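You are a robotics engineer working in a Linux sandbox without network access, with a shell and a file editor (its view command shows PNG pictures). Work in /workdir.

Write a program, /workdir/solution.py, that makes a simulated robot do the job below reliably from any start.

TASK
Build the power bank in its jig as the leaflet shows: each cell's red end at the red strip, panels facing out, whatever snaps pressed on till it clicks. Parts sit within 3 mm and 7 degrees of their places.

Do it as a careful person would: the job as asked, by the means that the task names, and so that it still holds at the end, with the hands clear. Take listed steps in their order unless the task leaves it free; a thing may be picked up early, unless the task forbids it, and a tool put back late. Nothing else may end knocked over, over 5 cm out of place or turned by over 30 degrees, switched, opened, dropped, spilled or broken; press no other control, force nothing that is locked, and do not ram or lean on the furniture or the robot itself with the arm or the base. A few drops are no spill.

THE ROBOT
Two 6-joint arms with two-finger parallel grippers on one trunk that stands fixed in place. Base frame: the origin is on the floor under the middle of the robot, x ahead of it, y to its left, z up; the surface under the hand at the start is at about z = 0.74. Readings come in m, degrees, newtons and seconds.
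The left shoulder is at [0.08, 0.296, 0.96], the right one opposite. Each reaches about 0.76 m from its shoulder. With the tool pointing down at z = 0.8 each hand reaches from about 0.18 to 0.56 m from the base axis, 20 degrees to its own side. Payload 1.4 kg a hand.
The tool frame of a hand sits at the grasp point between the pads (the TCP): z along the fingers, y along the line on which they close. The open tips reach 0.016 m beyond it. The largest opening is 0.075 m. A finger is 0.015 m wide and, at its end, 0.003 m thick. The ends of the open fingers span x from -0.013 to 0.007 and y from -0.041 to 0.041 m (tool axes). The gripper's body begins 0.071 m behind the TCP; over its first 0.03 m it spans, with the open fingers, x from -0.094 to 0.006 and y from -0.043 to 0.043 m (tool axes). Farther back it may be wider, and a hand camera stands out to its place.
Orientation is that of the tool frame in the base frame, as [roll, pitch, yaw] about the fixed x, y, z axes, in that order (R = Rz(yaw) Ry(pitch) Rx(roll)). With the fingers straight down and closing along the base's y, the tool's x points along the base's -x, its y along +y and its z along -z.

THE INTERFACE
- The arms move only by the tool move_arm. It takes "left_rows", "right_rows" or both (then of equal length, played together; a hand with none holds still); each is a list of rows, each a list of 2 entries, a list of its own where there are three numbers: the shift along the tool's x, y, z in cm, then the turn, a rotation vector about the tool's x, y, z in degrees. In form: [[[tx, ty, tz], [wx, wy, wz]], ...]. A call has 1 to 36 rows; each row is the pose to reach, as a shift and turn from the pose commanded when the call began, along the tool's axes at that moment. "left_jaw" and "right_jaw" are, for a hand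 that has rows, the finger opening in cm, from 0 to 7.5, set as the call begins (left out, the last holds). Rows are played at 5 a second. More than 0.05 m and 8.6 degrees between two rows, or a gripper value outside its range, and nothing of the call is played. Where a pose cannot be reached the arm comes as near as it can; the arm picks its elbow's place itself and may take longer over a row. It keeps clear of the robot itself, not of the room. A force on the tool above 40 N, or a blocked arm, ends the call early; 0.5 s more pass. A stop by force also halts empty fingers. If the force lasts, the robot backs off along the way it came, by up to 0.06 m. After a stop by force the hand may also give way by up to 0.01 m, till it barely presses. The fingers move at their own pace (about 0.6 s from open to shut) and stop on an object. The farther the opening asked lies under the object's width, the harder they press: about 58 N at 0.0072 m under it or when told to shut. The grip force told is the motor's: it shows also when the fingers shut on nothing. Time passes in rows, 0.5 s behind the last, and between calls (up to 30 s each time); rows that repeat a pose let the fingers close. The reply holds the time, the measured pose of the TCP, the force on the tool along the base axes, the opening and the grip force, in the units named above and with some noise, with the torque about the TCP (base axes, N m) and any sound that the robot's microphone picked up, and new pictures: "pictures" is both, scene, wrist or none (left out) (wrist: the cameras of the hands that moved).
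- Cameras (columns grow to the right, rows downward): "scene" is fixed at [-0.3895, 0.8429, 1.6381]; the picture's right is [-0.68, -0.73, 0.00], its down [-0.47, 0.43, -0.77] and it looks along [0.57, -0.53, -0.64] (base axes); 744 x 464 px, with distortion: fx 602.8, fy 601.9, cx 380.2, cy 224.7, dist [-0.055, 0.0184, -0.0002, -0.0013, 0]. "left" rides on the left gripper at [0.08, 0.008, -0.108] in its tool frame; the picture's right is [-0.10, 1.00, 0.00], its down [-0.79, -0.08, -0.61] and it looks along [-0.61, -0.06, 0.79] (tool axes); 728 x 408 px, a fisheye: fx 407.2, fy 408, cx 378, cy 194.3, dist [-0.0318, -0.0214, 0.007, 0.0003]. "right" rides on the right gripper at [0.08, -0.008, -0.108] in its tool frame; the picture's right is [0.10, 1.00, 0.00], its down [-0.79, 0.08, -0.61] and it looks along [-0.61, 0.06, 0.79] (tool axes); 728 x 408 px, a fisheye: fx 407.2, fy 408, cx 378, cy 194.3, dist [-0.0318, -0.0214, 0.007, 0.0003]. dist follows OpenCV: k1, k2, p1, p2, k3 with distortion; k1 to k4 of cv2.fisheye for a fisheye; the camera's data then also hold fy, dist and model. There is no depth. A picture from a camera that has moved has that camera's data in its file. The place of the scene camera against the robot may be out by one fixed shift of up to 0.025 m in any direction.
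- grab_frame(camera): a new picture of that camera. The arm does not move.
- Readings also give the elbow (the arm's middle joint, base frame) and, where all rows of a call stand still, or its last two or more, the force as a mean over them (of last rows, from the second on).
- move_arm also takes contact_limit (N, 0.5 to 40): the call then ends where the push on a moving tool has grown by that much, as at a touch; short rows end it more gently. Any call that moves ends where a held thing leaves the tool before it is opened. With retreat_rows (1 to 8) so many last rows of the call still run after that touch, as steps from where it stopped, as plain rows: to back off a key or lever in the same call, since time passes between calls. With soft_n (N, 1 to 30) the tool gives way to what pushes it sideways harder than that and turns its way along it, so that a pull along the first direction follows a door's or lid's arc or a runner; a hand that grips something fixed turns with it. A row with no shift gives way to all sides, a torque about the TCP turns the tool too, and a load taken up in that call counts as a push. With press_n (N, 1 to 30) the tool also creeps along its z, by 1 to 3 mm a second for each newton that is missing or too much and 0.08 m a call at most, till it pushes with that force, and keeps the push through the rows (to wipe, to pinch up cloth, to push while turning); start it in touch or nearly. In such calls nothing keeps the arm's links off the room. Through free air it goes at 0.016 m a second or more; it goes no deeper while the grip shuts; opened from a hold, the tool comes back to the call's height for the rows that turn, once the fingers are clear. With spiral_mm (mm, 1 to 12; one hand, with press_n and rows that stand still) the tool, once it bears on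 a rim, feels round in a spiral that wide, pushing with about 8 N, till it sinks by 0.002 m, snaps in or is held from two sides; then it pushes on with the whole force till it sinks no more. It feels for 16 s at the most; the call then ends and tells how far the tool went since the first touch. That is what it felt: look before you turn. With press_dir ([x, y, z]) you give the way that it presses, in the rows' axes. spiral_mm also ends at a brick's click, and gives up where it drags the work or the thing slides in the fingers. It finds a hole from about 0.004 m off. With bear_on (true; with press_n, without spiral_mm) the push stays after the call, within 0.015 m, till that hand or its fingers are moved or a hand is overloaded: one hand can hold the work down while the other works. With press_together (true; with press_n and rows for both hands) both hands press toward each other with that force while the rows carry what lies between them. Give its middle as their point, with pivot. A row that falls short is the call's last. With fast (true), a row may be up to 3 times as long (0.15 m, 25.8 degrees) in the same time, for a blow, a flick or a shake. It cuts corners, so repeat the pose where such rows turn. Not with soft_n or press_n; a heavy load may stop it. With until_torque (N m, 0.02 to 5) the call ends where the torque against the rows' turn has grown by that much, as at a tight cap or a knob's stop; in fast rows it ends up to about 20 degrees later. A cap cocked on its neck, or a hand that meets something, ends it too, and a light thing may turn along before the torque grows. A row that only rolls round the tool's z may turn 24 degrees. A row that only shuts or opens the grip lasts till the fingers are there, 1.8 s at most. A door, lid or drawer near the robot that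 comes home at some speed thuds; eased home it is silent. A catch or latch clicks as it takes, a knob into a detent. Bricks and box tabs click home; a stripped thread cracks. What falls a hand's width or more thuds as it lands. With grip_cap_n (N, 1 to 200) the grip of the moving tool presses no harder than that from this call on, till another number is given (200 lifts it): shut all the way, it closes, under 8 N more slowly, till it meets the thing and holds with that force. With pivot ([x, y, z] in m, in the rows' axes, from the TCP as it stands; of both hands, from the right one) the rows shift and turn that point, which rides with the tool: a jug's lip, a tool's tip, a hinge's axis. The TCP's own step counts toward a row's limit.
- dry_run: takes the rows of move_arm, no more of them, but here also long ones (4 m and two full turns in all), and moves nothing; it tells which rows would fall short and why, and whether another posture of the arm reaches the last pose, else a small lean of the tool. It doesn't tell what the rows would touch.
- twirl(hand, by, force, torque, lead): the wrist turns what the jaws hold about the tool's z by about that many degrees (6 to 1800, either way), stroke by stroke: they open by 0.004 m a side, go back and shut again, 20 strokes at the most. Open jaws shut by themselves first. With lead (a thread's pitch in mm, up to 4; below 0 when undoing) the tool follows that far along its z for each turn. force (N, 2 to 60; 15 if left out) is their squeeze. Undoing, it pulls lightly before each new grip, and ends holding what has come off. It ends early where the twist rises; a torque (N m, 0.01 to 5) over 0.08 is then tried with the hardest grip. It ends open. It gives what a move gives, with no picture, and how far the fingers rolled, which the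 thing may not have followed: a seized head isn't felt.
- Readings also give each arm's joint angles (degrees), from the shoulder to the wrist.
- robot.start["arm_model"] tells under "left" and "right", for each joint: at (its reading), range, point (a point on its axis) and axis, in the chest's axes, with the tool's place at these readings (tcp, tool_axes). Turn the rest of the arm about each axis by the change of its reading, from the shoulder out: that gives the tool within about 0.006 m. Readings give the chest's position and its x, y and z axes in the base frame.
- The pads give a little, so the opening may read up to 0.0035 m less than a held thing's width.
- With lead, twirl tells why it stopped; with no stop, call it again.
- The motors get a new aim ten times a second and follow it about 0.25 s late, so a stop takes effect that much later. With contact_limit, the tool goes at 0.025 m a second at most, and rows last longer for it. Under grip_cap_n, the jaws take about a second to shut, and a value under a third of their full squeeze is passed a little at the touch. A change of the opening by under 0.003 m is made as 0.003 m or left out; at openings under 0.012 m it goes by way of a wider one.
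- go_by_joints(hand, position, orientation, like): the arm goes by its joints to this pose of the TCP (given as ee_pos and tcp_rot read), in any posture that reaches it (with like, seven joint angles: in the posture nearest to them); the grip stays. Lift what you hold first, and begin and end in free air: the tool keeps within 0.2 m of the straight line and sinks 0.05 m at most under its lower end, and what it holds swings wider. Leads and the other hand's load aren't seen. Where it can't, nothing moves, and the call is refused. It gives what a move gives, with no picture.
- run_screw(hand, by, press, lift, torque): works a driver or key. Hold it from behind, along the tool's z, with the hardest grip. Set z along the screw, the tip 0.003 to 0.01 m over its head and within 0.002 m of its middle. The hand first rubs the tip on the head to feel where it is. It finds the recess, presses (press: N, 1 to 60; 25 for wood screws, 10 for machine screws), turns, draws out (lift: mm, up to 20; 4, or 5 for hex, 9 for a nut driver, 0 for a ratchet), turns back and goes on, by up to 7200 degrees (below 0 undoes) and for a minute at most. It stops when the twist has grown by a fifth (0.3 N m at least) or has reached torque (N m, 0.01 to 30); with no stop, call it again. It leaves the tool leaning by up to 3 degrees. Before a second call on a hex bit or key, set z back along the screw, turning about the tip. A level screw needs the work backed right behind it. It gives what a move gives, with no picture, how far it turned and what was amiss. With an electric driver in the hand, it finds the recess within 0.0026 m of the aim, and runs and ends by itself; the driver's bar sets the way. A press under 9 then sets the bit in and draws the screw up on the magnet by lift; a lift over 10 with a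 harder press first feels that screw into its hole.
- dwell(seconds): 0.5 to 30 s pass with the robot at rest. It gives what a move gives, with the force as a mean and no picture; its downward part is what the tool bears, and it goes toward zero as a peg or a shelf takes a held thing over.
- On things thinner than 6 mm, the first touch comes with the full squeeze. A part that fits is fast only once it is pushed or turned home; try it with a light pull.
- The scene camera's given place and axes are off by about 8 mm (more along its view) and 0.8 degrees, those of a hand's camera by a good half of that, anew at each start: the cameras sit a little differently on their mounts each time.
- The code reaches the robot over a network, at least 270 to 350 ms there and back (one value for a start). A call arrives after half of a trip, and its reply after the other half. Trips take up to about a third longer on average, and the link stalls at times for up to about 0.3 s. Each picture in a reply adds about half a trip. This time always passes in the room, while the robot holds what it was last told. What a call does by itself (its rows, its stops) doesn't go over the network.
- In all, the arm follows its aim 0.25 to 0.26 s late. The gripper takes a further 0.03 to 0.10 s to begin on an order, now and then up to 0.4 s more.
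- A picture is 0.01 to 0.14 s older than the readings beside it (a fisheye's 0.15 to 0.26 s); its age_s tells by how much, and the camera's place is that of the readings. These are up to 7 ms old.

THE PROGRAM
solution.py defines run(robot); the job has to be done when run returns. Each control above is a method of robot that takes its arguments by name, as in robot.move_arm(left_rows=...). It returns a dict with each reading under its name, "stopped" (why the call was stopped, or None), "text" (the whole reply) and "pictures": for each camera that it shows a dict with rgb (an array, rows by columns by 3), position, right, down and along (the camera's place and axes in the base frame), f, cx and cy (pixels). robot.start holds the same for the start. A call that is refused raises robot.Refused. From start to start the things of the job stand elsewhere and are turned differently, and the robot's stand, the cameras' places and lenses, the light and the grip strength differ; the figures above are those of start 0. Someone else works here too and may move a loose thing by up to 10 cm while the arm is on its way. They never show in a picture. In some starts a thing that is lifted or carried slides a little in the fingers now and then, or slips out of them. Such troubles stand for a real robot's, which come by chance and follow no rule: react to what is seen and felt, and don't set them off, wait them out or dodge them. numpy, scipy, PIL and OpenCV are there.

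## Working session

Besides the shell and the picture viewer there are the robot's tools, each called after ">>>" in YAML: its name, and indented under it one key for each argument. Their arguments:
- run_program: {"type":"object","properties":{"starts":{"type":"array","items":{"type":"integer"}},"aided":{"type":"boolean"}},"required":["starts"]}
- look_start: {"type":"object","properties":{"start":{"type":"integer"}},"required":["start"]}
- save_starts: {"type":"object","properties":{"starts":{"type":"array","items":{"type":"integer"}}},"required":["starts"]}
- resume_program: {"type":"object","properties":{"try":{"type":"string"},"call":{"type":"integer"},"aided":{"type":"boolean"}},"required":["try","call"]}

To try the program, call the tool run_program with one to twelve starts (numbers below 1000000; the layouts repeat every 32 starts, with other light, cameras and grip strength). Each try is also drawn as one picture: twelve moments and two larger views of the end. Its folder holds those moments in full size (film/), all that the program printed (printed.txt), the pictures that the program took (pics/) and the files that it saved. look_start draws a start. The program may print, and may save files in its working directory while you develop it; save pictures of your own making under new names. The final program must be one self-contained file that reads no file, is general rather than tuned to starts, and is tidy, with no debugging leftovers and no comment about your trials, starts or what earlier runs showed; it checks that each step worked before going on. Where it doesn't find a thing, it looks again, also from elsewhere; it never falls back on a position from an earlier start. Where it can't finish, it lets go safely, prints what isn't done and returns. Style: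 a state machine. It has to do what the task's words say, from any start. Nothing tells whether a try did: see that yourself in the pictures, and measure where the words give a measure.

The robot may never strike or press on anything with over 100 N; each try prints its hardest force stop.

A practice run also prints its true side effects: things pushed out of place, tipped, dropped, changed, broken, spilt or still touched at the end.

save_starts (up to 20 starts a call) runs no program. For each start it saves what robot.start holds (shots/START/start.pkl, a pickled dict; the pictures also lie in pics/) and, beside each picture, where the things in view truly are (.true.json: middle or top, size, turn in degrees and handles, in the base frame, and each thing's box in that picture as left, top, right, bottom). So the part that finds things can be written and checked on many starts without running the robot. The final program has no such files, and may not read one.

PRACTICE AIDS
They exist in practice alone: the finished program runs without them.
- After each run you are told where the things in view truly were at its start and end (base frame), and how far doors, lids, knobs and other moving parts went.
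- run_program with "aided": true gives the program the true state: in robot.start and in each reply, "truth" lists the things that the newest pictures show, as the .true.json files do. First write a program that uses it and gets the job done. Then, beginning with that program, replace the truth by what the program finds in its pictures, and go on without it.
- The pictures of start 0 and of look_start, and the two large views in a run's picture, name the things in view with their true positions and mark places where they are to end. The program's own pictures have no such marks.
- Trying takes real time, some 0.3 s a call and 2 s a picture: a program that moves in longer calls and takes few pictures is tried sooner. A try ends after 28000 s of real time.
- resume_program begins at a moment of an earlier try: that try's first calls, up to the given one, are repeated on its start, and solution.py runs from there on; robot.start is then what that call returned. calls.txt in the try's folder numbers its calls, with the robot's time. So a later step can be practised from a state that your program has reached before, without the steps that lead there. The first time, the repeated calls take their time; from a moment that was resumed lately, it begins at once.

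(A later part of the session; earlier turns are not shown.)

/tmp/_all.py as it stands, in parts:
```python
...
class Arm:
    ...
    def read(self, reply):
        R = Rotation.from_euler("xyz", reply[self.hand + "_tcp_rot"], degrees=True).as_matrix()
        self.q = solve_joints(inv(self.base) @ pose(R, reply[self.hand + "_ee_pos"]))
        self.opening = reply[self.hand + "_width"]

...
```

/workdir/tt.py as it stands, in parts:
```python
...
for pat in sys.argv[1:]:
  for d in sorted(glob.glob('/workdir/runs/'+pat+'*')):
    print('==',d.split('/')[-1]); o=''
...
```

>>> run_program:
  starts: [0,1,2,3,5,6,8,9,11,16,20,21]
  aided: true

```text
start 0: the program ran to its end; ended at 574 s after 268 calls; force stops 0; side effects: none; picture: runs/025_start0/film.png
truly, at the start (base frame, m): black contact strip middle [0.54, 0.417, 0.757], turned -80.0 degrees; red contact strip middle [0.585, 0.425, 0.757], turned -80.0 degrees; white lamp panel middle [0.316, -0.075, 0.76], turned -101.0 degrees; orange port panel middle [0.307, -0.124, 0.76], turned -101.0 degrees; green circuit board middle [0.294, -0.188, 0.761], turned -101.0 degrees; green cell middle [0.26, 0.55, 0.749], turned 141.0 degrees; green cell middle [0.475, 0.566, 0.754], turned 21.0 degrees; green cell middle [0.459, 0.456, 0.759], turned -91.0 degrees; green cell middle [0.471, 0.381, 0.758], turned -80.0 degrees; green cell middle [0.493, 0.335, 0.759], turned -76.0 degrees; green cell middle [0.274, 0.142, 0.749], turned -65.0 degrees; charge display middle [0.576, -0.205, 0.747], turned 156.0 degrees; yellow cell bar middle [0.367, -0.207, 0.758], turned -101.0 degrees; yellow cell bar middle [0.414, -0.217, 0.758], turned -101.0 degrees; power bank lid middle [0.547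, 0.034, 0.762], turned -99.0 degrees; red lamp button middle [0.371, -0.338, 0.753], turned 13.0 degrees
truly, at the end (base frame, m): black contact strip middle [0.387, 0.108, 0.758], turned 90.0 degrees; red contact strip middle [0.457, 0.11, 0.758], turned 90.0 degrees; white lamp panel middle [0.421, 0.194, 0.761], turned -90.0 degrees; orange port panel middle [0.423, -0.013, 0.761], turned -90.0 degrees; green circuit board middle [0.423, 0.012, 0.758], turned -90.0 degrees; green cell middle [0.26, 0.55, 0.749], turned 141.0 degrees; green cell middle [0.476, 0.566, 0.754], turned 22.0 degrees; green cell middle [0.46, 0.456, 0.759], turned -92.0 degrees; green cell middle [0.473, 0.381, 0.758], turned -80.0 degrees; green cell middle [0.493, 0.336, 0.758], turned -80.0 degrees; green cell middle [0.274, 0.142, 0.749], turned -65.0 degrees; charge display middle [0.576, -0.205, 0.747], turned 156.0 degrees; yellow cell bar middle [0.367, -0.208, 0.758], turned -101.0 degrees; yellow cell bar middle [0.414, -0.217, 0.758], turned -101.0 degrees; power bank lid middle [0.547, 0.034, 0.762], turned -99.0 degrees; red lamp button middle [0.371, -0.338, 0.753], turned 13.0 degrees
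The power bank is built.

start 1: the program ran to its end; ended at 683 s after 335 calls; force stops 0; side effects: none; picture: runs/025_start1/film.png
truly, at the start (base frame, m): black contact strip middle [0.533, 0.4, 0.757], turned -90.0 degrees; red contact strip middle [0.579, 0.4, 0.757], turned -90.0 degrees; white lamp panel middle [0.326, -0.162, 0.76], turned -68.0 degrees; orange port panel middle [0.344, -0.209, 0.76], turned -68.0 degrees; green circuit board middle [0.368, -0.269, 0.761], turned -68.0 degrees; green cell middle [0.534, 0.631, 0.749], turned -112.0 degrees; green cell middle [0.459, 0.472, 0.758], turned -90.0 degrees; green cell middle [0.405, 0.424, 0.755], turned 95.0 degrees; green cell middle [0.245, 0.233, 0.749], turned -32.0 degrees; green cell middle [0.459, 0.328, 0.758], turned -90.0 degrees; green cell middle [0.449, 0.242, 0.751], turned -105.0 degrees; charge display middle [0.344, -0.237, 0.755], turned -66.0 degrees; yellow cell bar middle [0.44, -0.246, 0.758], turned -68.0 degrees; yellow cell bar middle [0.484, -0.229, 0.758], turned -68.0 degrees; power bank lid middle [0.615, 0.125, 0.762], turned -94.0 degrees; red lamp button middle [0.36, -0.039, 0.745], turned 41.0 degrees
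truly, at the end (base frame, m): black contact strip middle [0.438, 0.108, 0.758], turned 90.0 degrees; red contact strip middle [0.508, 0.108, 0.758], turned -90.0 degrees; white lamp panel middle [0.473, 0.193, 0.761], turned -90.0 degrees; orange port panel middle [0.473, -0.014, 0.761], turned -90.0 degrees; green circuit board middle [0.473, 0.01, 0.758], turned -90.0 degrees; green cell middle [0.534, 0.631, 0.749], turned -112.0 degrees; green cell middle [0.459, 0.472, 0.758], turned -90.0 degrees; green cell middle [0.405, 0.424, 0.755], turned 95.0 degrees; green cell middle [0.245, 0.233, 0.749], turned -32.0 degrees; green cell middle [0.459, 0.328, 0.758], turned -90.0 degrees; green cell middle [0.449, 0.242, 0.751], turned -105.0 degrees; charge display middle [0.344, -0.237, 0.755], turned -66.0 degrees; yellow cell bar middle [0.44, -0.246, 0.758], turned -68.0 degrees; yellow cell bar middle [0.484, -0.229, 0.758], turned -68.0 degrees; power bank lid middle [0.615, 0.125, 0.762], turned -94.0 degrees; red lamp button middle [0.36, -0.039, 0.745], turned 41.0 degrees
The power bank is built.

start 2: the program ran to its end; ended at 733 s after 381 calls; force stops 0; side effects: none; picture: runs/025_start2/film.png
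truly, at the start (base frame, m): black contact strip middle [0.54, 0.352, 0.757], turned -91.0 degrees; red contact strip middle [0.586, 0.351, 0.757], turned -91.0 degrees; white lamp panel middle [0.537, -0.148, 0.76], turned -105.0 degrees; orange port panel middle [0.524, -0.196, 0.76], turned -105.0 degrees; green circuit board middle [0.506, -0.259, 0.761], turned -105.0 degrees; green cell middle [0.494, 0.558, 0.749], turned 0.0 degrees; green cell middle [0.265, 0.402, 0.749], turned 97.0 degrees; green cell middle [0.358, 0.4, 0.749], turned 162.0 degrees; green cell middle [0.49, 0.35, 0.757], turned -122.0 degrees; green cell middle [0.329, 0.306, 0.749], turned 125.0 degrees; green cell middle [0.421, 0.172, 0.749], turned -92.0 degrees; charge display middle [0.543, -0.408, 0.755], turned -7.0 degrees; yellow cell bar middle [0.578, -0.283, 0.758], turned -105.0 degrees; yellow cell bar middle [0.624, -0.296, 0.758], turned -105.0 degrees; power bank lid middle [0.598, 0.048, 0.762], turned -86.0 degrees; red lamp button middle [0.655, -0.328, 0.747], turned 75.0 degrees
truly, at the end (base frame, m): black contact strip middle [0.438, 0.057, 0.758], turned 90.0 degrees; red contact strip middle [0.508, 0.057, 0.758], turned -90.0 degrees; white lamp panel middle [0.327, -0.005, 0.752], turned 150.0 degrees; orange port panel middle [0.523, -0.196, 0.76], turned -105.0 degrees; green circuit board middle [0.474, -0.041, 0.758], turned -88.0 degrees; green cell middle [0.494, 0.558, 0.749], turned 0.0 degrees; green cell middle [0.265, 0.402, 0.749], turned 97.0 degrees; green cell middle [0.358, 0.4, 0.749], turned 162.0 degrees; green cell middle [0.49, 0.35, 0.757], turned -122.0 degrees; green cell middle [0.329, 0.306, 0.749], turned 125.0 degrees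; green cell middle [0.421, 0.172, 0.749], turned -92.0 degrees; charge display middle [0.542, -0.408, 0.755], turned -6.0 degrees; yellow cell bar middle [0.577, -0.284, 0.758], turned -105.0 degrees; yellow cell bar middle [0.623, -0.297, 0.758], turned -105.0 degrees; power bank lid middle [0.598, 0.048, 0.762], turned -86.0 degrees; red lamp button middle [0.655, -0.328, 0.747], turned 75.0 degrees
Not done: lamp panel, port panel

start 3: the program ran to its end; ended at 716 s after 361 calls; force stops 0; side effects: none; picture: runs/025_start3/film.png
truly, at the start (base frame, m): black contact strip middle [0.483, 0.3, 0.757], turned -90.0 degrees; red contact strip middle [0.529, 0.3, 0.757], turned -90.0 degrees; white lamp panel middle [0.448, -0.23, 0.76], turned -96.0 degrees; orange port panel middle [0.443, -0.28, 0.76], turned -96.0 degrees; green circuit board middle [0.436, -0.344, 0.761], turned -96.0 degrees; green cell middle [0.35, 0.509, 0.749], turned -149.0 degrees; green cell middle [0.306, 0.373, 0.749], turned 71.0 degrees; green cell middle [0.409, 0.324, 0.758], turned -90.0 degrees; green cell middle [0.364, 0.251, 0.756], turned -100.0 degrees; green cell middle [0.409, 0.228, 0.758], turned -90.0 degrees; green cell middle [0.433, 0.177, 0.76], turned 136.0 degrees; charge display middle [0.301, -0.354, 0.747], turned 71.0 degrees; yellow cell bar middle [0.51, -0.357, 0.758], turned -96.0 degrees; yellow cell bar middle [0.558, -0.362, 0.758], turned -96.0 degrees; power bank lid middle [0.591, -0.005, 0.762], turned -90.0 degrees; red lamp button middle [0.53, -0.159, 0.745], turned -11.0 degrees
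truly, at the end (base frame, m): black contact strip middle [0.387, 0.007, 0.758], turned 90.0 degrees; red contact strip middle [0.457, 0.007, 0.758], turned -90.0 degrees; white lamp panel middle [0.422, 0.093, 0.761], turned -89.0 degrees; orange port panel middle [0.422, -0.115, 0.761], turned -90.0 degrees; green circuit board middle [0.422, -0.09, 0.758], turned -90.0 degrees; green cell middle [0.35, 0.509, 0.749], turned -149.0 degrees; green cell middle [0.306, 0.373, 0.749], turned 71.0 degrees; green cell middle [0.409, 0.324, 0.758], turned -90.0 degrees; green cell middle [0.364, 0.251, 0.756], turned -100.0 degrees; green cell middle [0.409, 0.228, 0.758], turned -90.0 degrees; green cell middle [0.433, 0.177, 0.76], turned 136.0 degrees; charge display middle [0.301, -0.354, 0.747], turned 71.0 degrees; yellow cell bar middle [0.51, -0.357, 0.758], turned -96.0 degrees; yellow cell bar middle [0.558, -0.362, 0.758], turned -96.0 degrees; power bank lid middle [0.591, -0.005, 0.762], turned -90.0 degrees; red lamp button middle [0.53, -0.159, 0.745], turned -11.0 degrees
The power bank is built.

start 5: the program ran to its end; ended at 791 s after 401 calls; force stops 0; side effects: none; picture: runs/025_start5/film.png
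truly, at the start (base frame, m): black contact strip middle [0.516, 0.381, 0.757], turned -90.0 degrees; red contact strip middle [0.562, 0.38, 0.757], turned -90.0 degrees; white lamp panel middle [0.453, -0.185, 0.76], turned -87.0 degrees; orange port panel middle [0.456, -0.235, 0.76], turned -87.0 degrees; green circuit board middle [0.459, -0.3, 0.761], turned -87.0 degrees; green cell middle [0.455, 0.532, 0.755], turned -13.0 degrees; green cell middle [0.304, 0.356, 0.749], turned 3.0 degrees; green cell middle [0.442, 0.405, 0.758], turned -90.0 degrees; green cell middle [0.395, 0.381, 0.756], turned 108.0 degrees; green cell middle [0.419, 0.264, 0.76], turned 167.0 degrees; green cell middle [0.278, 0.165, 0.749], turned -163.0 degrees; charge display middle [0.354, -0.188, 0.747], turned 150.0 degrees; yellow cell bar middle [0.534, -0.301, 0.758], turned -87.0 degrees; yellow cell bar middle [0.582, -0.299, 0.758], turned -87.0 degrees; power bank lid middle [0.59, 0.09, 0.762], turned -72.0 degrees; red lamp button middle [0.497, -0.406, 0.753], turned 85.0 degrees
truly, at the end (base frame, m): black contact strip middle [0.387, 0.059, 0.758], turned 90.0 degrees; red contact strip middle [0.457, 0.058, 0.758], turned 90.0 degrees; white lamp panel middle [0.423, 0.144, 0.761], turned -90.0 degrees; orange port panel middle [0.421, -0.063, 0.761], turned -90.0 degrees; green circuit board middle [0.422, -0.04, 0.758], turned -90.0 degrees; green cell middle [0.456, 0.532, 0.755], turned -13.0 degrees; green cell middle [0.443, 0.405, 0.758], turned -90.0 degrees; green cell middle [0.419, 0.264, 0.76], turned 167.0 degrees; green cell middle [0.278, 0.165, 0.749], turned -163.0 degrees; charge display middle [0.354, -0.188, 0.747], turned 150.0 degrees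; yellow cell bar middle [0.534, -0.301, 0.758], turned -87.0 degrees; yellow cell bar middle [0.582, -0.299, 0.758], turned -87.0 degrees; power bank lid middle [0.59, 0.09, 0.762], turned -72.0 degrees; red lamp button middle [0.497, -0.406, 0.753], turned 85.0 degrees; cell board middle [0.497, 0.381, 0.747], turned -90.0 degrees; kit board middle [0.513, -0.302, 0.748], turned -87.0 degrees
The power bank is built.

start 6: the program ran to its end; ended at 370 s after 177 calls; force stops 0; side effects: none; picture: runs/025_start6/film.png
truly, at the start (base frame, m): black contact strip middle [0.586, 0.35, 0.757], turned -92.0 degrees; red contact strip middle [0.632, 0.349, 0.757], turned -92.0 degrees; white lamp panel middle [0.498, -0.176, 0.76], turned -89.0 degrees; orange port panel middle [0.499, -0.226, 0.76], turned -89.0 degrees; green circuit board middle [0.5, -0.291, 0.761], turned -89.0 degrees; green cell middle [0.588, 0.572, 0.749], turned 121.0 degrees; green cell middle [0.515, 0.425, 0.758], turned -92.0 degrees; green cell middle [0.513, 0.377, 0.758], turned -92.0 degrees; green cell middle [0.511, 0.329, 0.758], turned -92.0 degrees; green cell middle [0.543, 0.268, 0.758], turned 135.0 degrees; green cell middle [0.477, 0.19, 0.749], turned 53.0 degrees; charge display middle [0.305, -0.068, 0.747], turned 56.0 degrees; yellow cell bar middle [0.575, -0.294, 0.758], turned -89.0 degrees; yellow cell bar middle [0.623, -0.294, 0.758], turned -89.0 degrees; power bank lid middle [0.719, 0.061, 0.762], turned 86.0 degrees; red lamp button middle [0.592, -0.164, 0.753], turned 152.0 degrees
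truly, at the end (base frame, m): black contact strip middle [0.586, 0.35, 0.757], turned -92.0 degrees; red contact strip middle [0.341, 0.07, 0.749], turned -149.0 degrees; white lamp panel middle [0.498, -0.176, 0.76], turned -89.0 degrees; orange port panel middle [0.499, -0.226, 0.76], turned -89.0 degrees; green circuit board middle [0.5, -0.291, 0.761], turned -89.0 degrees; green cell middle [0.588, 0.572, 0.749], turned 121.0 degrees; green cell middle [0.515, 0.425, 0.758], turned -92.0 degrees; green cell middle [0.513, 0.377, 0.758], turned -92.0 degrees; green cell middle [0.511, 0.329, 0.758], turned -92.0 degrees; green cell middle [0.543, 0.268, 0.758], turned 135.0 degrees; green cell middle [0.477, 0.19, 0.749], turned 53.0 degrees; charge display middle [0.305, -0.068, 0.747], turned 56.0 degrees; yellow cell bar middle [0.575, -0.294, 0.758], turned -89.0 degrees; yellow cell bar middle [0.623, -0.294, 0.758], turned -89.0 degrees; power bank lid middle [0.719, 0.061, 0.762], turned 86.0 degrees; red lamp button middle [0.592, -0.164, 0.753], turned 152.0 degrees
Not done: red strip, black strip, circuit board, lamp panel, port panel

start 8: the program ran to its end; ended at 671 s after 315 calls; force stops 0; side effects: none; picture: runs/025_start8/film.png
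truly, at the start (base frame, m): black contact strip middle [0.558, 0.403, 0.757], turned -101.0 degrees; red contact strip middle [0.603, 0.394, 0.757], turned -101.0 degrees; white lamp panel middle [0.492, -0.066, 0.76], turned -89.0 degrees; orange port panel middle [0.493, -0.116, 0.76], turned -89.0 degrees; green circuit board middle [0.494, -0.181, 0.761], turned -89.0 degrees; green cell middle [0.56, 0.575, 0.753], turned 14.0 degrees; green cell middle [0.334, 0.42, 0.749], turned 42.0 degrees; green cell middle [0.466, 0.454, 0.76], turned -128.0 degrees; green cell middle [0.481, 0.394, 0.758], turned -101.0 degrees; green cell middle [0.222, 0.274, 0.749], turned 53.0 degrees; green cell middle [0.35, 0.298, 0.749], turned -67.0 degrees; charge display middle [0.436, -0.428, 0.747], turned -42.0 degrees; yellow cell bar middle [0.569, -0.185, 0.758], turned -89.0 degrees; yellow cell bar middle [0.617, -0.184, 0.758], turned -89.0 degrees; power bank lid middle [0.593, 0.112, 0.762], turned -96.0 degrees; red lamp button middle [0.39, -0.114, 0.745], turned 158.0 degrees
truly, at the end (base frame, m): black contact strip middle [0.388, 0.11, 0.758], turned 90.0 degrees; red contact strip middle [0.457, 0.11, 0.758], turned 90.0 degrees; white lamp panel middle [0.423, 0.194, 0.761], turned -90.0 degrees; orange port panel middle [0.422, -0.013, 0.761], turned -90.0 degrees; green circuit board middle [0.423, 0.012, 0.758], turned -90.0 degrees; green cell middle [0.559, 0.575, 0.753], turned 13.0 degrees; green cell middle [0.334, 0.42, 0.749], turned 42.0 degrees; green cell middle [0.465, 0.454, 0.76], turned -128.0 degrees; green cell middle [0.48, 0.394, 0.758], turned -101.0 degrees; green cell middle [0.222, 0.274, 0.749], turned 53.0 degrees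; green cell middle [0.35, 0.298, 0.749], turned -67.0 degrees; charge display middle [0.436, -0.428, 0.747], turned -42.0 degrees; yellow cell bar middle [0.569, -0.186, 0.758], turned -89.0 degrees; yellow cell bar middle [0.617, -0.185, 0.758], turned -89.0 degrees; power bank lid middle [0.593, 0.112, 0.762], turned -96.0 degrees; red lamp button middle [0.39, -0.114, 0.745], turned 158.0 degrees
The power bank is built.

start 9: the program ran to its end; ended at 167 s after 56 calls; force stops 3, the hardest at 40 N; side effects: pb shell tipped; pb shell was pushed out of place; picture: runs/025_start9/film.png
truly, at the start (base frame, m): black contact strip middle [0.668, 0.361, 0.757], turned -93.0 degrees; red contact strip middle [0.714, 0.359, 0.757], turned -93.0 degrees; white lamp panel middle [0.464, -0.121, 0.76], turned -96.0 degrees; orange port panel middle [0.46, -0.171, 0.76], turned -96.0 degrees; green circuit board middle [0.453, -0.235, 0.761], turned -96.0 degrees; green cell middle [0.393, 0.461, 0.749], turned -160.0 degrees; green cell middle [0.618, 0.425, 0.76], turned -29.0 degrees; green cell middle [0.294, 0.346, 0.749], turned -171.0 degrees; green cell middle [0.593, 0.341, 0.758], turned -93.0 degrees; green cell middle [0.522, 0.303, 0.753], turned 73.0 degrees; green cell middle [0.4, 0.222, 0.749], turned -96.0 degrees; charge display middle [0.396, -0.428, 0.747], turned 147.0 degrees; yellow cell bar middle [0.527, -0.248, 0.758], turned -96.0 degrees; yellow cell bar middle [0.575, -0.252, 0.758], turned -96.0 degrees; power bank lid middle [0.678, 0.078, 0.762], turned 105.0 degrees; red lamp button middle [0.658, -0.164, 0.745], turned 139.0 degrees
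truly, at the end (base frame, m): black contact strip middle [0.666, 0.361, 0.757], turned -93.0 degrees; red contact strip middle [0.334, 0.055, 0.758], turned -148.0 degrees; white lamp panel middle [0.464, -0.121, 0.76], turned -96.0 degrees; orange port panel middle [0.46, -0.171, 0.76], turned -96.0 degrees; green circuit board middle [0.453, -0.235, 0.761], turned -96.0 degrees; green cell middle [0.393, 0.461, 0.749], turned -160.0 degrees; green cell middle [0.618, 0.424, 0.76], turned -28.0 degrees; green cell middle [0.294, 0.346, 0.749], turned -171.0 degrees; green cell middle [0.59, 0.341, 0.758], turned -93.0 degrees; green cell middle [0.522, 0.303, 0.753], turned 72.0 degrees; green cell middle [0.4, 0.222, 0.749], turned -96.0 degrees; charge display middle [0.396, -0.428, 0.747], turned 147.0 degrees; yellow cell bar middle [0.527, -0.248, 0.758], turned -96.0 degrees; yellow cell bar middle [0.575, -0.252, 0.758], turned -96.0 degrees; power bank lid middle [0.678, 0.078, 0.762], turned 105.0 degrees; red lamp button middle [0.658, -0.164, 0.745], turned 139.0 degrees
Not done: red strip, black strip, circuit board, lamp panel, port panel

start 11: the program ran to its end; ended at 584 s after 286 calls; force stops 0; side effects: none; picture: runs/025_start11/film.png
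truly, at the start (base frame, m): black contact strip middle [0.596, 0.415, 0.757], turned -71.0 degrees; red contact strip middle [0.64, 0.43, 0.757], turned -71.0 degrees; white lamp panel middle [0.459, -0.1, 0.76], turned -90.0 degrees; orange port panel middle [0.459, -0.15, 0.76], turned -90.0 degrees; green circuit board middle [0.459, -0.215, 0.761], turned -90.0 degrees; green cell middle [0.525, 0.545, 0.756], turned 33.0 degrees; green cell middle [0.503, 0.46, 0.758], turned -71.0 degrees; green cell middle [0.296, 0.38, 0.749], turned 29.0 degrees; green cell middle [0.534, 0.369, 0.758], turned -71.0 degrees; green cell middle [0.549, 0.324, 0.758], turned -71.0 degrees; green cell middle [0.352, 0.19, 0.749], turned 13.0 degrees; charge display middle [0.339, -0.144, 0.747], turned 72.0 degrees; yellow cell bar middle [0.534, -0.22, 0.758], turned -90.0 degrees; yellow cell bar middle [0.582, -0.22, 0.758], turned -90.0 degrees; power bank lid middle [0.641, 0.078, 0.762], turned -103.0 degrees; red lamp button middle [0.713, -0.293, 0.745], turned 173.0 degrees
truly, at the end (base frame, m): black contact strip middle [0.438, 0.111, 0.763], turned 90.0 degrees; red contact strip middle [0.508, 0.107, 0.758], turned 90.0 degrees; white lamp panel middle [0.459, -0.1, 0.76], turned -90.0 degrees; orange port panel middle [0.459, -0.15, 0.76], turned -90.0 degrees; green circuit board middle [0.326, -0.006, 0.745], turned -90.0 degrees; green cell middle [0.523, 0.545, 0.756], turned 33.0 degrees; green cell middle [0.502, 0.46, 0.758], turned -72.0 degrees; green cell middle [0.296, 0.38, 0.749], turned 29.0 degrees; green cell middle [0.532, 0.369, 0.758], turned -72.0 degrees; green cell middle [0.548, 0.323, 0.758], turned -72.0 degrees; green cell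 middle [0.352, 0.19, 0.749], turned 13.0 degrees; charge display middle [0.339, -0.144, 0.747], turned 72.0 degrees; yellow cell bar middle [0.534, -0.22, 0.758], turned -90.0 degrees; yellow cell bar middle [0.582, -0.22, 0.758], turned -90.0 degrees; power bank lid middle [0.641, 0.078, 0.762], turned -103.0 degrees; red lamp button middle [0.713, -0.293, 0.745], turned 173.0 degrees
Not done: circuit board, lamp panel, port panel

start 16: the program ran to its end; ended at 614 s after 278 calls; force stops 0; side effects: none; picture: runs/025_start16/film.png
truly, at the start (base frame, m): black contact strip middle [0.534, 0.298, 0.757], turned -88.0 degrees; red contact strip middle [0.58, 0.299, 0.757], turned -88.0 degrees; white lamp panel middle [0.394, -0.198, 0.76], turned -78.0 degrees; orange port panel middle [0.405, -0.247, 0.76], turned -78.0 degrees; green circuit board middle [0.418, -0.31, 0.761], turned -78.0 degrees; green cell middle [0.226, 0.366, 0.749], turned 65.0 degrees; green cell middle [0.458, 0.368, 0.758], turned -88.0 degrees; green cell middle [0.519, 0.302, 0.757], turned -6.0 degrees; green cell middle [0.402, 0.271, 0.754], turned -90.0 degrees; green cell middle [0.486, 0.198, 0.757], turned -107.0 degrees; green cell middle [0.314, 0.162, 0.749], turned -92.0 degrees; charge display middle [0.422, -0.473, 0.747], turned -49.0 degrees; yellow cell bar middle [0.493, -0.3, 0.758], turned -78.0 degrees; yellow cell bar middle [0.54, -0.289, 0.758], turned -78.0 degrees; power bank lid middle [0.578, -0.01, 0.762], turned -82.0 degrees; red lamp button middle [0.228, -0.404, 0.745], turned 31.0 degrees
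truly, at the end (base frame, m): black contact strip middle [0.388, 0.009, 0.758], turned -90.0 degrees; red contact strip middle [0.458, 0.006, 0.763], turned -90.0 degrees; white lamp panel middle [0.423, 0.095, 0.761], turned -90.0 degrees; orange port panel middle [0.423, -0.113, 0.761], turned -90.0 degrees; green circuit board middle [0.424, -0.088, 0.758], turned -90.0 degrees; green cell middle [0.226, 0.366, 0.749], turned 65.0 degrees; green cell middle [0.453, 0.365, 0.758], turned -90.0 degrees; green cell middle [0.512, 0.298, 0.757], turned -7.0 degrees; green cell middle [0.397, 0.27, 0.754], turned -91.0 degrees; green cell middle [0.477, 0.195, 0.757], turned -109.0 degrees; green cell middle [0.314, 0.162, 0.749], turned -92.0 degrees; charge display middle [0.422, -0.473, 0.747], turned -49.0 degrees; yellow cell bar middle [0.493, -0.3, 0.758], turned -78.0 degrees; yellow cell bar middle [0.54, -0.289, 0.758], turned -78.0 degrees; power bank lid middle [0.578, -0.01, 0.762], turned -82.0 degrees; red lamp button middle [0.228, -0.404, 0.745], turned 31.0 degrees
The power bank is built.

start 20: the program ran to its end; ended at 658 s after 348 calls; force stops 0; side effects: none; picture: runs/025_start20/film.png
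truly, at the start (base frame, m): black contact strip middle [0.583, 0.4, 0.757], turned -90.0 degrees; red contact strip middle [0.629, 0.4, 0.757], turned -90.0 degrees; white lamp panel middle [0.509, -0.1, 0.76], turned -90.0 degrees; orange port panel middle [0.509, -0.15, 0.76], turned -90.0 degrees; green circuit board middle [0.509, -0.215, 0.761], turned -90.0 degrees; green cell middle [0.49, 0.606, 0.749], turned -73.0 degrees; green cell middle [0.509, 0.472, 0.758], turned -90.0 degrees; green cell middle [0.369, 0.354, 0.749], turned -26.0 degrees; green cell middle [0.509, 0.376, 0.758], turned -90.0 degrees; green cell middle [0.32, 0.24, 0.749], turned 15.0 degrees; green cell middle [0.411, 0.225, 0.749], turned 44.0 degrees; charge display middle [0.396, -0.189, 0.747], turned -112.0 degrees; yellow cell bar middle [0.584, -0.22, 0.758], turned -90.0 degrees; yellow cell bar middle [0.632, -0.22, 0.758], turned -90.0 degrees; power bank lid middle [0.662, 0.082, 0.762], turned -116.0 degrees; red lamp button middle [0.483, -0.412, 0.745], turned 77.0 degrees
truly, at the end (base frame, m): black contact strip middle [0.488, 0.109, 0.758], turned -90.0 degrees; red contact strip middle [0.557, 0.109, 0.758], turned 90.0 degrees; white lamp panel middle [0.523, 0.194, 0.761], turned -90.0 degrees; orange port panel middle [0.523, -0.013, 0.762], turned -90.0 degrees; green circuit board middle [0.523, 0.012, 0.758], turned -90.0 degrees; green cell middle [0.49, 0.606, 0.749], turned -73.0 degrees; green cell middle [0.511, 0.472, 0.758], turned -90.0 degrees; green cell middle [0.369, 0.354, 0.749], turned -26.0 degrees; green cell middle [0.511, 0.376, 0.758], turned -90.0 degrees; green cell middle [0.32, 0.24, 0.749], turned 15.0 degrees; green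 cell middle [0.411, 0.225, 0.749], turned 44.0 degrees; charge display middle [0.396, -0.189, 0.747], turned -112.0 degrees; yellow cell bar middle [0.583, -0.221, 0.758], turned -89.0 degrees; yellow cell bar middle [0.631, -0.222, 0.758], turned -89.0 degrees; power bank lid middle [0.662, 0.082, 0.762], turned -116.0 degrees; red lamp button middle [0.483, -0.412, 0.745], turned 77.0 degrees
The power bank is built.

start 21: the program ran to its end; ended at 472 s after 221 calls; force stops 0; side effects: none; picture: runs/025_start21/film.png
truly, at the start (base frame, m): black contact strip middle [0.591, 0.406, 0.757], turned -91.0 degrees; red contact strip middle [0.637, 0.405, 0.757], turned -91.0 degrees; white lamp panel middle [0.459, -0.148, 0.76], turned -95.0 degrees; orange port panel middle [0.455, -0.197, 0.76], turned -95.0 degrees; green circuit board middle [0.449, -0.262, 0.761], turned -95.0 degrees; green cell middle [0.429, 0.483, 0.749], turned 56.0 degrees; green cell middle [0.279, 0.456, 0.749], turned 12.0 degrees; green cell middle [0.528, 0.439, 0.76], turned 103.0 degrees; green cell middle [0.417, 0.232, 0.749], turned 138.0 degrees; green cell middle [0.459, 0.292, 0.754], turned 85.0 degrees; green cell middle [0.5, 0.251, 0.749], turned 86.0 degrees; charge display middle [0.571, -0.092, 0.747], turned 61.0 degrees; yellow cell bar middle [0.524, -0.274, 0.758], turned -95.0 degrees; yellow cell bar middle [0.572, -0.278, 0.758], turned -95.0 degrees; power bank lid middle [0.739, 0.043, 0.762], turned -92.0 degrees; red lamp button middle [0.352, 0.125, 0.745], turned 81.0 degrees
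truly, at the end (base frame, m): black contact strip middle [0.486, 0.108, 0.758], turned -90.0 degrees; red contact strip middle [0.556, 0.108, 0.758], turned 90.0 degrees; white lamp panel middle [0.459, -0.148, 0.76], turned -95.0 degrees; orange port panel middle [0.455, -0.197, 0.76], turned -95.0 degrees; green circuit board middle [0.521, -0.006, 0.758], turned -98.0 degrees; green cell middle [0.429, 0.483, 0.749], turned 56.0 degrees; green cell middle [0.528, 0.438, 0.76], turned 104.0 degrees; green cell middle [0.417, 0.232, 0.749], turned 138.0 degrees; charge display middle [0.571, -0.092, 0.747], turned 61.0 degrees; yellow cell bar middle [0.524, -0.274, 0.758], turned -95.0 degrees; yellow cell bar middle [0.572, -0.278, 0.758], turned -95.0 degrees; power bank lid middle [0.739, 0.043, 0.762], turned -92.0 degrees; red lamp button middle [0.352, 0.125, 0.745], turned 81.0 degrees; cell board middle [0.572, 0.406, 0.747], turned -91.0 degrees; kit board middle [0.503, -0.272, 0.748], turned -95.0 degrees
Not done: circuit board, lamp panel, port panel
```

```bash
cd /workdir; python3 tt.py 025_start0 025_start1/ 025_start2/ 025_start3 025_start5 025_start6 025_start8 025_start9 | cut -c1-260; cat tplan.out
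```

```text
== 025_start0
[14] overview 417.8 89.4 740.0 trays 2 missing ['display'] 46s
[15]red_str l c0.8 r-10 p0: 0.3,-2.1,2.5/3.5 ~~~~~~~~~~~~~~~~~~~~~~~2.8,-1.0,4.1/1.0 OUT <e 0.4 1.1 true 458 106 760 y90 t1>
   -0.8,-2.8,9.7/9.4 ~~~~~~-3.6,1.0,2.9/3.4 IN <e 0.4 -1.7 true 455 110 760 y90 t1>
   0.7,-3.0,9.4/9.2 ~~~~~~~1.3,-0.1,2.4/2.3 IN see0.69[0.4 -0.0 0.4] done t=191
[83]black_s l c0.5 r0 p0: 0.7,4.3,6.4/6.6 ~~~~~~~~~~~~~~-4.0,0.5,1.7/2.5 IN <e 1.2 0.6 true 387 109 762 y90 t2>
   0.2,4.0,7.1/6.9 ~~~~~~~~~~~~~~~~~~~~~~~6.2,0.5,4.4/6.4 OUT <e -0.7 0.8 true 388 103 766 y90 t1>
   -0.5,4.4,7.0/7.5 ~~~~~~~~~~-0.1,0.2,1.5/3.3 IN see0.58[-0.4 0.5 3.1] see0.70[0.5 0.1 0.6] done t=350
[164]circuit r c0.6 r0 p0: 4.9,-4.3,4.8/4.1 ~~~0.8,4.3,-1.7/-1.9 IN <e 0.5 0.4 true 424 11 758 y-90 t1>
   4.5,-1.4,5.0/4.9 ~~-0.5,0.6,-1.2/-0.4 IN <e 0.0 0.7 true 423 10 758 y-90 t1>
   3.7,-1.1,2.9 ~~~~~~~~-2.1,-4.1,-1.3/-0.3 IN see0.45[-0.9 0.5 0.1] done t=433
[206]lamp_pa l c0.0 r0 p0: -1.1,0.3,0.7/1.0 IN <e -1.0 -0.2 true 421 194 762 y-91 t1>
   -1.3,0.2,9.9/10.2 ~-2.1,-0.8,1.4/0.1 IN <e -0.6 0.8 true 422 195 762 y-91 t1>
   -1.5,0.6,1.8/2.1 IN see0.81[-0.2 -1.2 3.9] done t=498
[235]port_pa r c0.3 r0 p0: 1.2,-0.1,2.6/2.9 ~1.6,2.5,-0.1/-0.3 IN <e 0.1 -0.4 true 422 -12 761 y-90 t0>
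   2.3,0.3,2.5/2.8 IN <e -1.0 -0.3 true 421 -13 764 y-90 t0>
   2.8,-2.1,10.6 ~3.2,1.0,5.2/4.6 IN ~~~see0.51[0.0 -1.3 2.3] done t=567
== calls.txt
0 (0.42, 0.09) red l1r5 bla l0 cel l1,l1,l1,l1,l1,l4D cir r1 dis r1 lam l0 por r0 bar r0,r1 lid l0r10 but r2r5 12s
1 (0.47, 0.09) red l1r5 bla l0 cel l1,l1,l1,l1r5,l2r5,l4D cir r1 dis r1 lam l0r5 por r0 bar r1,r2 lid l1r15 but l0 9s
2 (0.47, 0.04) red l1r5 bla l0 cel l1,l1r5,l2,l4r10,l4D,l4D cir r1 dis r0 lam l3r20 por r0 bar r0,r1r10 lid l1r15 but r8Dr15 11s
3 (0.42, -0.01) red l1 bla l0 cel l1,l1,l1,l1,l1r5,l4D cir r1 dis r0 lam r1 por r0 bar r0,r0 lid r2r20 but r0 10s
4 (0.42, 0.04) red l0 bla l0 cel l1,l1,l1,l1,l4D,l4Dr5 cir r1 dis r2 lam l1r5 por r0 bar r0,r0 lid l1r20 but r1 12s
5 (0.47, 0.09) red l0 bla l0 cel l1,l1,l1,l1,l1r5,l4D cir r1 dis r1 lam l2r20 por r0 bar r1,r2r5 lid l1r10 but r2 8s
6 (0.52, 0.04) red l2r15 bla l1r5 cel l1,l1,l1,l4D,l4Dr5,l5D cir r1 dis r1 lam l3r20 por r1 bar r2r5,r4r15 lid l10r50 but r2r10 14s
7 (0.52, 0.09) red l3r25 bla l1r15 cel l1,l1,l1r5,l4D,l4D,l4D cir r2 dis l1 lam l0r5 por r1 bar r2,r5Dr5 lid l1r20 but XXX(0.77,-0.23) 15s
8 (0.47, 0.09) red l1r5 bla l1 cel l1,l1,l1,l1,l1r15,l4D cir r1 dis r1 lam l1r5 por r0 bar r1,r2r10 lid l1r10 but l0 9s
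9 (0.52, 0.04) red l4r30 bla l2r20 cel l1,l1,l1,l1,l2r5,l4D cir r1 dis r1 lam l1r10 por r1 bar r1,r3 lid l7Dr20 but r2 9s
10 (0.52, -0.01) red l2r15 bla l1r5 cel l1,l1,l1,l2,r1,l4D cir r1 dis r0 lam r2 por r0 bar r1,r2r15 lid r5Dr15 but r2 9s
11 (0.52, 0.09) red l2r20 bla l1r10 cel l1,l1,l1,l1,l1r5,r2 cir r2 dis l1 lam l1r5 por r1 bar r2,r5Dr5 lid l2r25 but r3 5s
12 (0.52, 0.09) red l1r10 bla l0 cel l1,l1,l1,l1,l1,l4D cir r2 dis r1 lam l1r10 por r1 bar r2r5,r5Dr10 lid l1r15 but l2r10 6s
13 (0.47, -0.01) red l2r15 bla l1r5 cel l1,l1,l1r5,l4D,l4D,l4D cir r1 dis r1 lam l1r15 por r0 bar r0,r0 lid l2r20 but r2 10s
14 (0.47, 0.09) red l1r5 bla l0 cel l1,l1,l1,l1,l4D,l5Dr5 cir r1 dis r1 lam l1r15 por r0 bar r1,r2 lid l1r15 but l0 10s
15 (0.52, 0.09) red l1r15 bla l1r5 cel l1,l1,l1,l1r5,l4D,l4D cir r2 dis r2 lam l3r20 por r1 bar r2,r5Dr5 lid l1r20 but l0 11s
16 (0.42, -0.01) red l1 bla l2 cel l1,l1,l1,l1,l1r5,l4D cir r1 dis r6Dr10 lam r1 por r0 bar r0,r0 lid r1r20 but r0 14s
17 (0.47, -0.01) red l1r5 bla l0 cel l1,l1,l1,l1r5,r3r10,l4D cir r1 dis r0 lam r1 por r0 bar r0,r0r5 lid r5Dr15 but r1 8s
18 (0.42, -0.01) red l1 bla l0 cel l1,l1,l4r5,l4D,l4D,l5Dr5 cir r1 dis r1 lam r1 por r0 bar r0,r0 lid l1r10 but r0 12s
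19 (0.47, -0.01) red l1r10 bla l0 cel l1,l1,l1,l1,l4D,l4D cir r1 dis r0 lam r1 por r0 bar r0,r0r5 lid r2r10 but l0 19s
20 (0.52, 0.09) red l1r15 bla l1r5 cel l1,l1,l1,l1,l2r5,l4D cir r2 dis r1 lam l2r15 por r1 bar r2r5,r6Dr15 lid l3r30 but r3 32s
21 (0.52, 0.04) red l2r15 bla l1r5 cel l1,l3r5,l4D,l4D,l4D,l6D cir r1 dis r2r5 lam l1r15 por r1 bar r1,r3 lid l10r50 but l0 147s
22 (0.47, -0.01) red l1r5 bla l0 cel l1,l1,l1,l1,l3r5,l4D cir r1 dis r2 lam r1 por r0 bar r0,r0 lid r2r15 but r1 54s
23 (0.52, -0.01) red l2r10 bla l1 cel l1,l1,l4D,l4D,l4D,l4Dr5 cir r1 dis r0 lam l2r15 por r0 bar r1,r2 lid r3r15 but r2 63s
24 (0.42, 0.09) red l0 bla l0 cel l1,l1,l1,l1r5,l1,r1 cir r1 dis l0 lam l1r10 por r0 bar r0,r1 lid l0r10 but l0 10s
25 (0.42, -0.01) red l1 bla l0 cel l1,l1,l1,l1r5,l4D,l4D cir r1 dis r1 lam r1 por r0 bar r0,r0 lid r1r20 but r0 11s
26 (0.52, 0.09) red l2r15 bla l1r10 cel l1,l1,l1,l1r5,l2r5,l2r10 cir r2 dis l3r10 lam l1r10 por r1 bar r2,r5Dr5 lid l3r25 but l0 9s
27 (0.47, -0.01) red l1 bla l0 cel l1,l1,l1,l4D,l4D,l4Dr5 cir r1 dis r0 lam r1 por r0 bar r0,r0r5 lid r2r20 but r1 14s
28 (0.42, 0.09) red l0 bla l0 cel l1,l1,l1,l4D,l4D,l4Dr5 cir r1 dis r0 lam l0r5 por r0 bar r0,r1 lid l1r15 but l2r10 14s
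29 (0.42, -0.01) red l1 bla l0 cel l1,l1,l1,l1,r1,r4r15 cir r1 dis r0 lam r1 por r0 bar r0,r0 lid r1r10 but l0 12s
30 (0.42, 0.09) red l0 bla l0 cel l1,l1,l1,l1,l2,l4D cir r1 dis r5D lam l0r5 por r0 bar r0,r1 lid l1r15 but r2 13s
31 (0.52, 0.04) red l2r15 bla l1r5 cel l1,l4D,l4D,l4D,l4Dr5,l6Dr5 cir r1 dis r2 lam l2r10 por r1 bar r1,r3 lid l3r20 but r2 22sTraceback (most recent call last):
  File "/workdir/tt.py", line 6, in <module>
    for l in open(d+'/trace.txt'):
             ~~~~^^^^^^^^^^^^^^^^
NotADirectoryError: [Errno 20] Not a directory: '/workdir/runs/025_start1/calls.txt/trace.txt'
```

```bash
cd /workdir && sed -i "s#glob.glob('/workdir/runs/'+pat+'\*')#glob.glob('/workdir/runs/'+pat+('' if 'start' in pat else '*'))#" tt.py && python3 tt.py 025_start{1,2,3,5,6,8,9,11,16,20,21} | sed -E 's/~{4,}/\n&/g' | awk '{ if (match($0,/^~+/)) {printf "~%d %s\n", RLENGTH, substr($0,RLENGTH+1)} else print }' | perl -0pe 's/\n~/~/g' | cut -c1-220
```

```text
bash: perl: command not found
```

```bash
cd /workdir && cat > /tmp/e.py <<'EOF'
import re
s=open('tt.py').read()
s=s.replace("V='-v'","_p=print\ndef print(x): _p(re.sub(r'~{2,}',lambda m:f'~{len(m[0])}~',x))\nV='-v'")
open('tt.py','w').write(s)
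EOF
python3 /tmp/e.py; python3 tt.py 025_start{1,2,3,5,6,8,9,11,16,20,21} | cut -c1-220
```

```text
Traceback (most recent call last):
  File "/workdir/tt.py", line 7, in <module>
    print('==',d.split('/')[-1]); o=''
    ~~~~~^^^^^^^^^^^^^^^^^^^^^^^
TypeError: print() takes 1 positional argument but 2 were given
```

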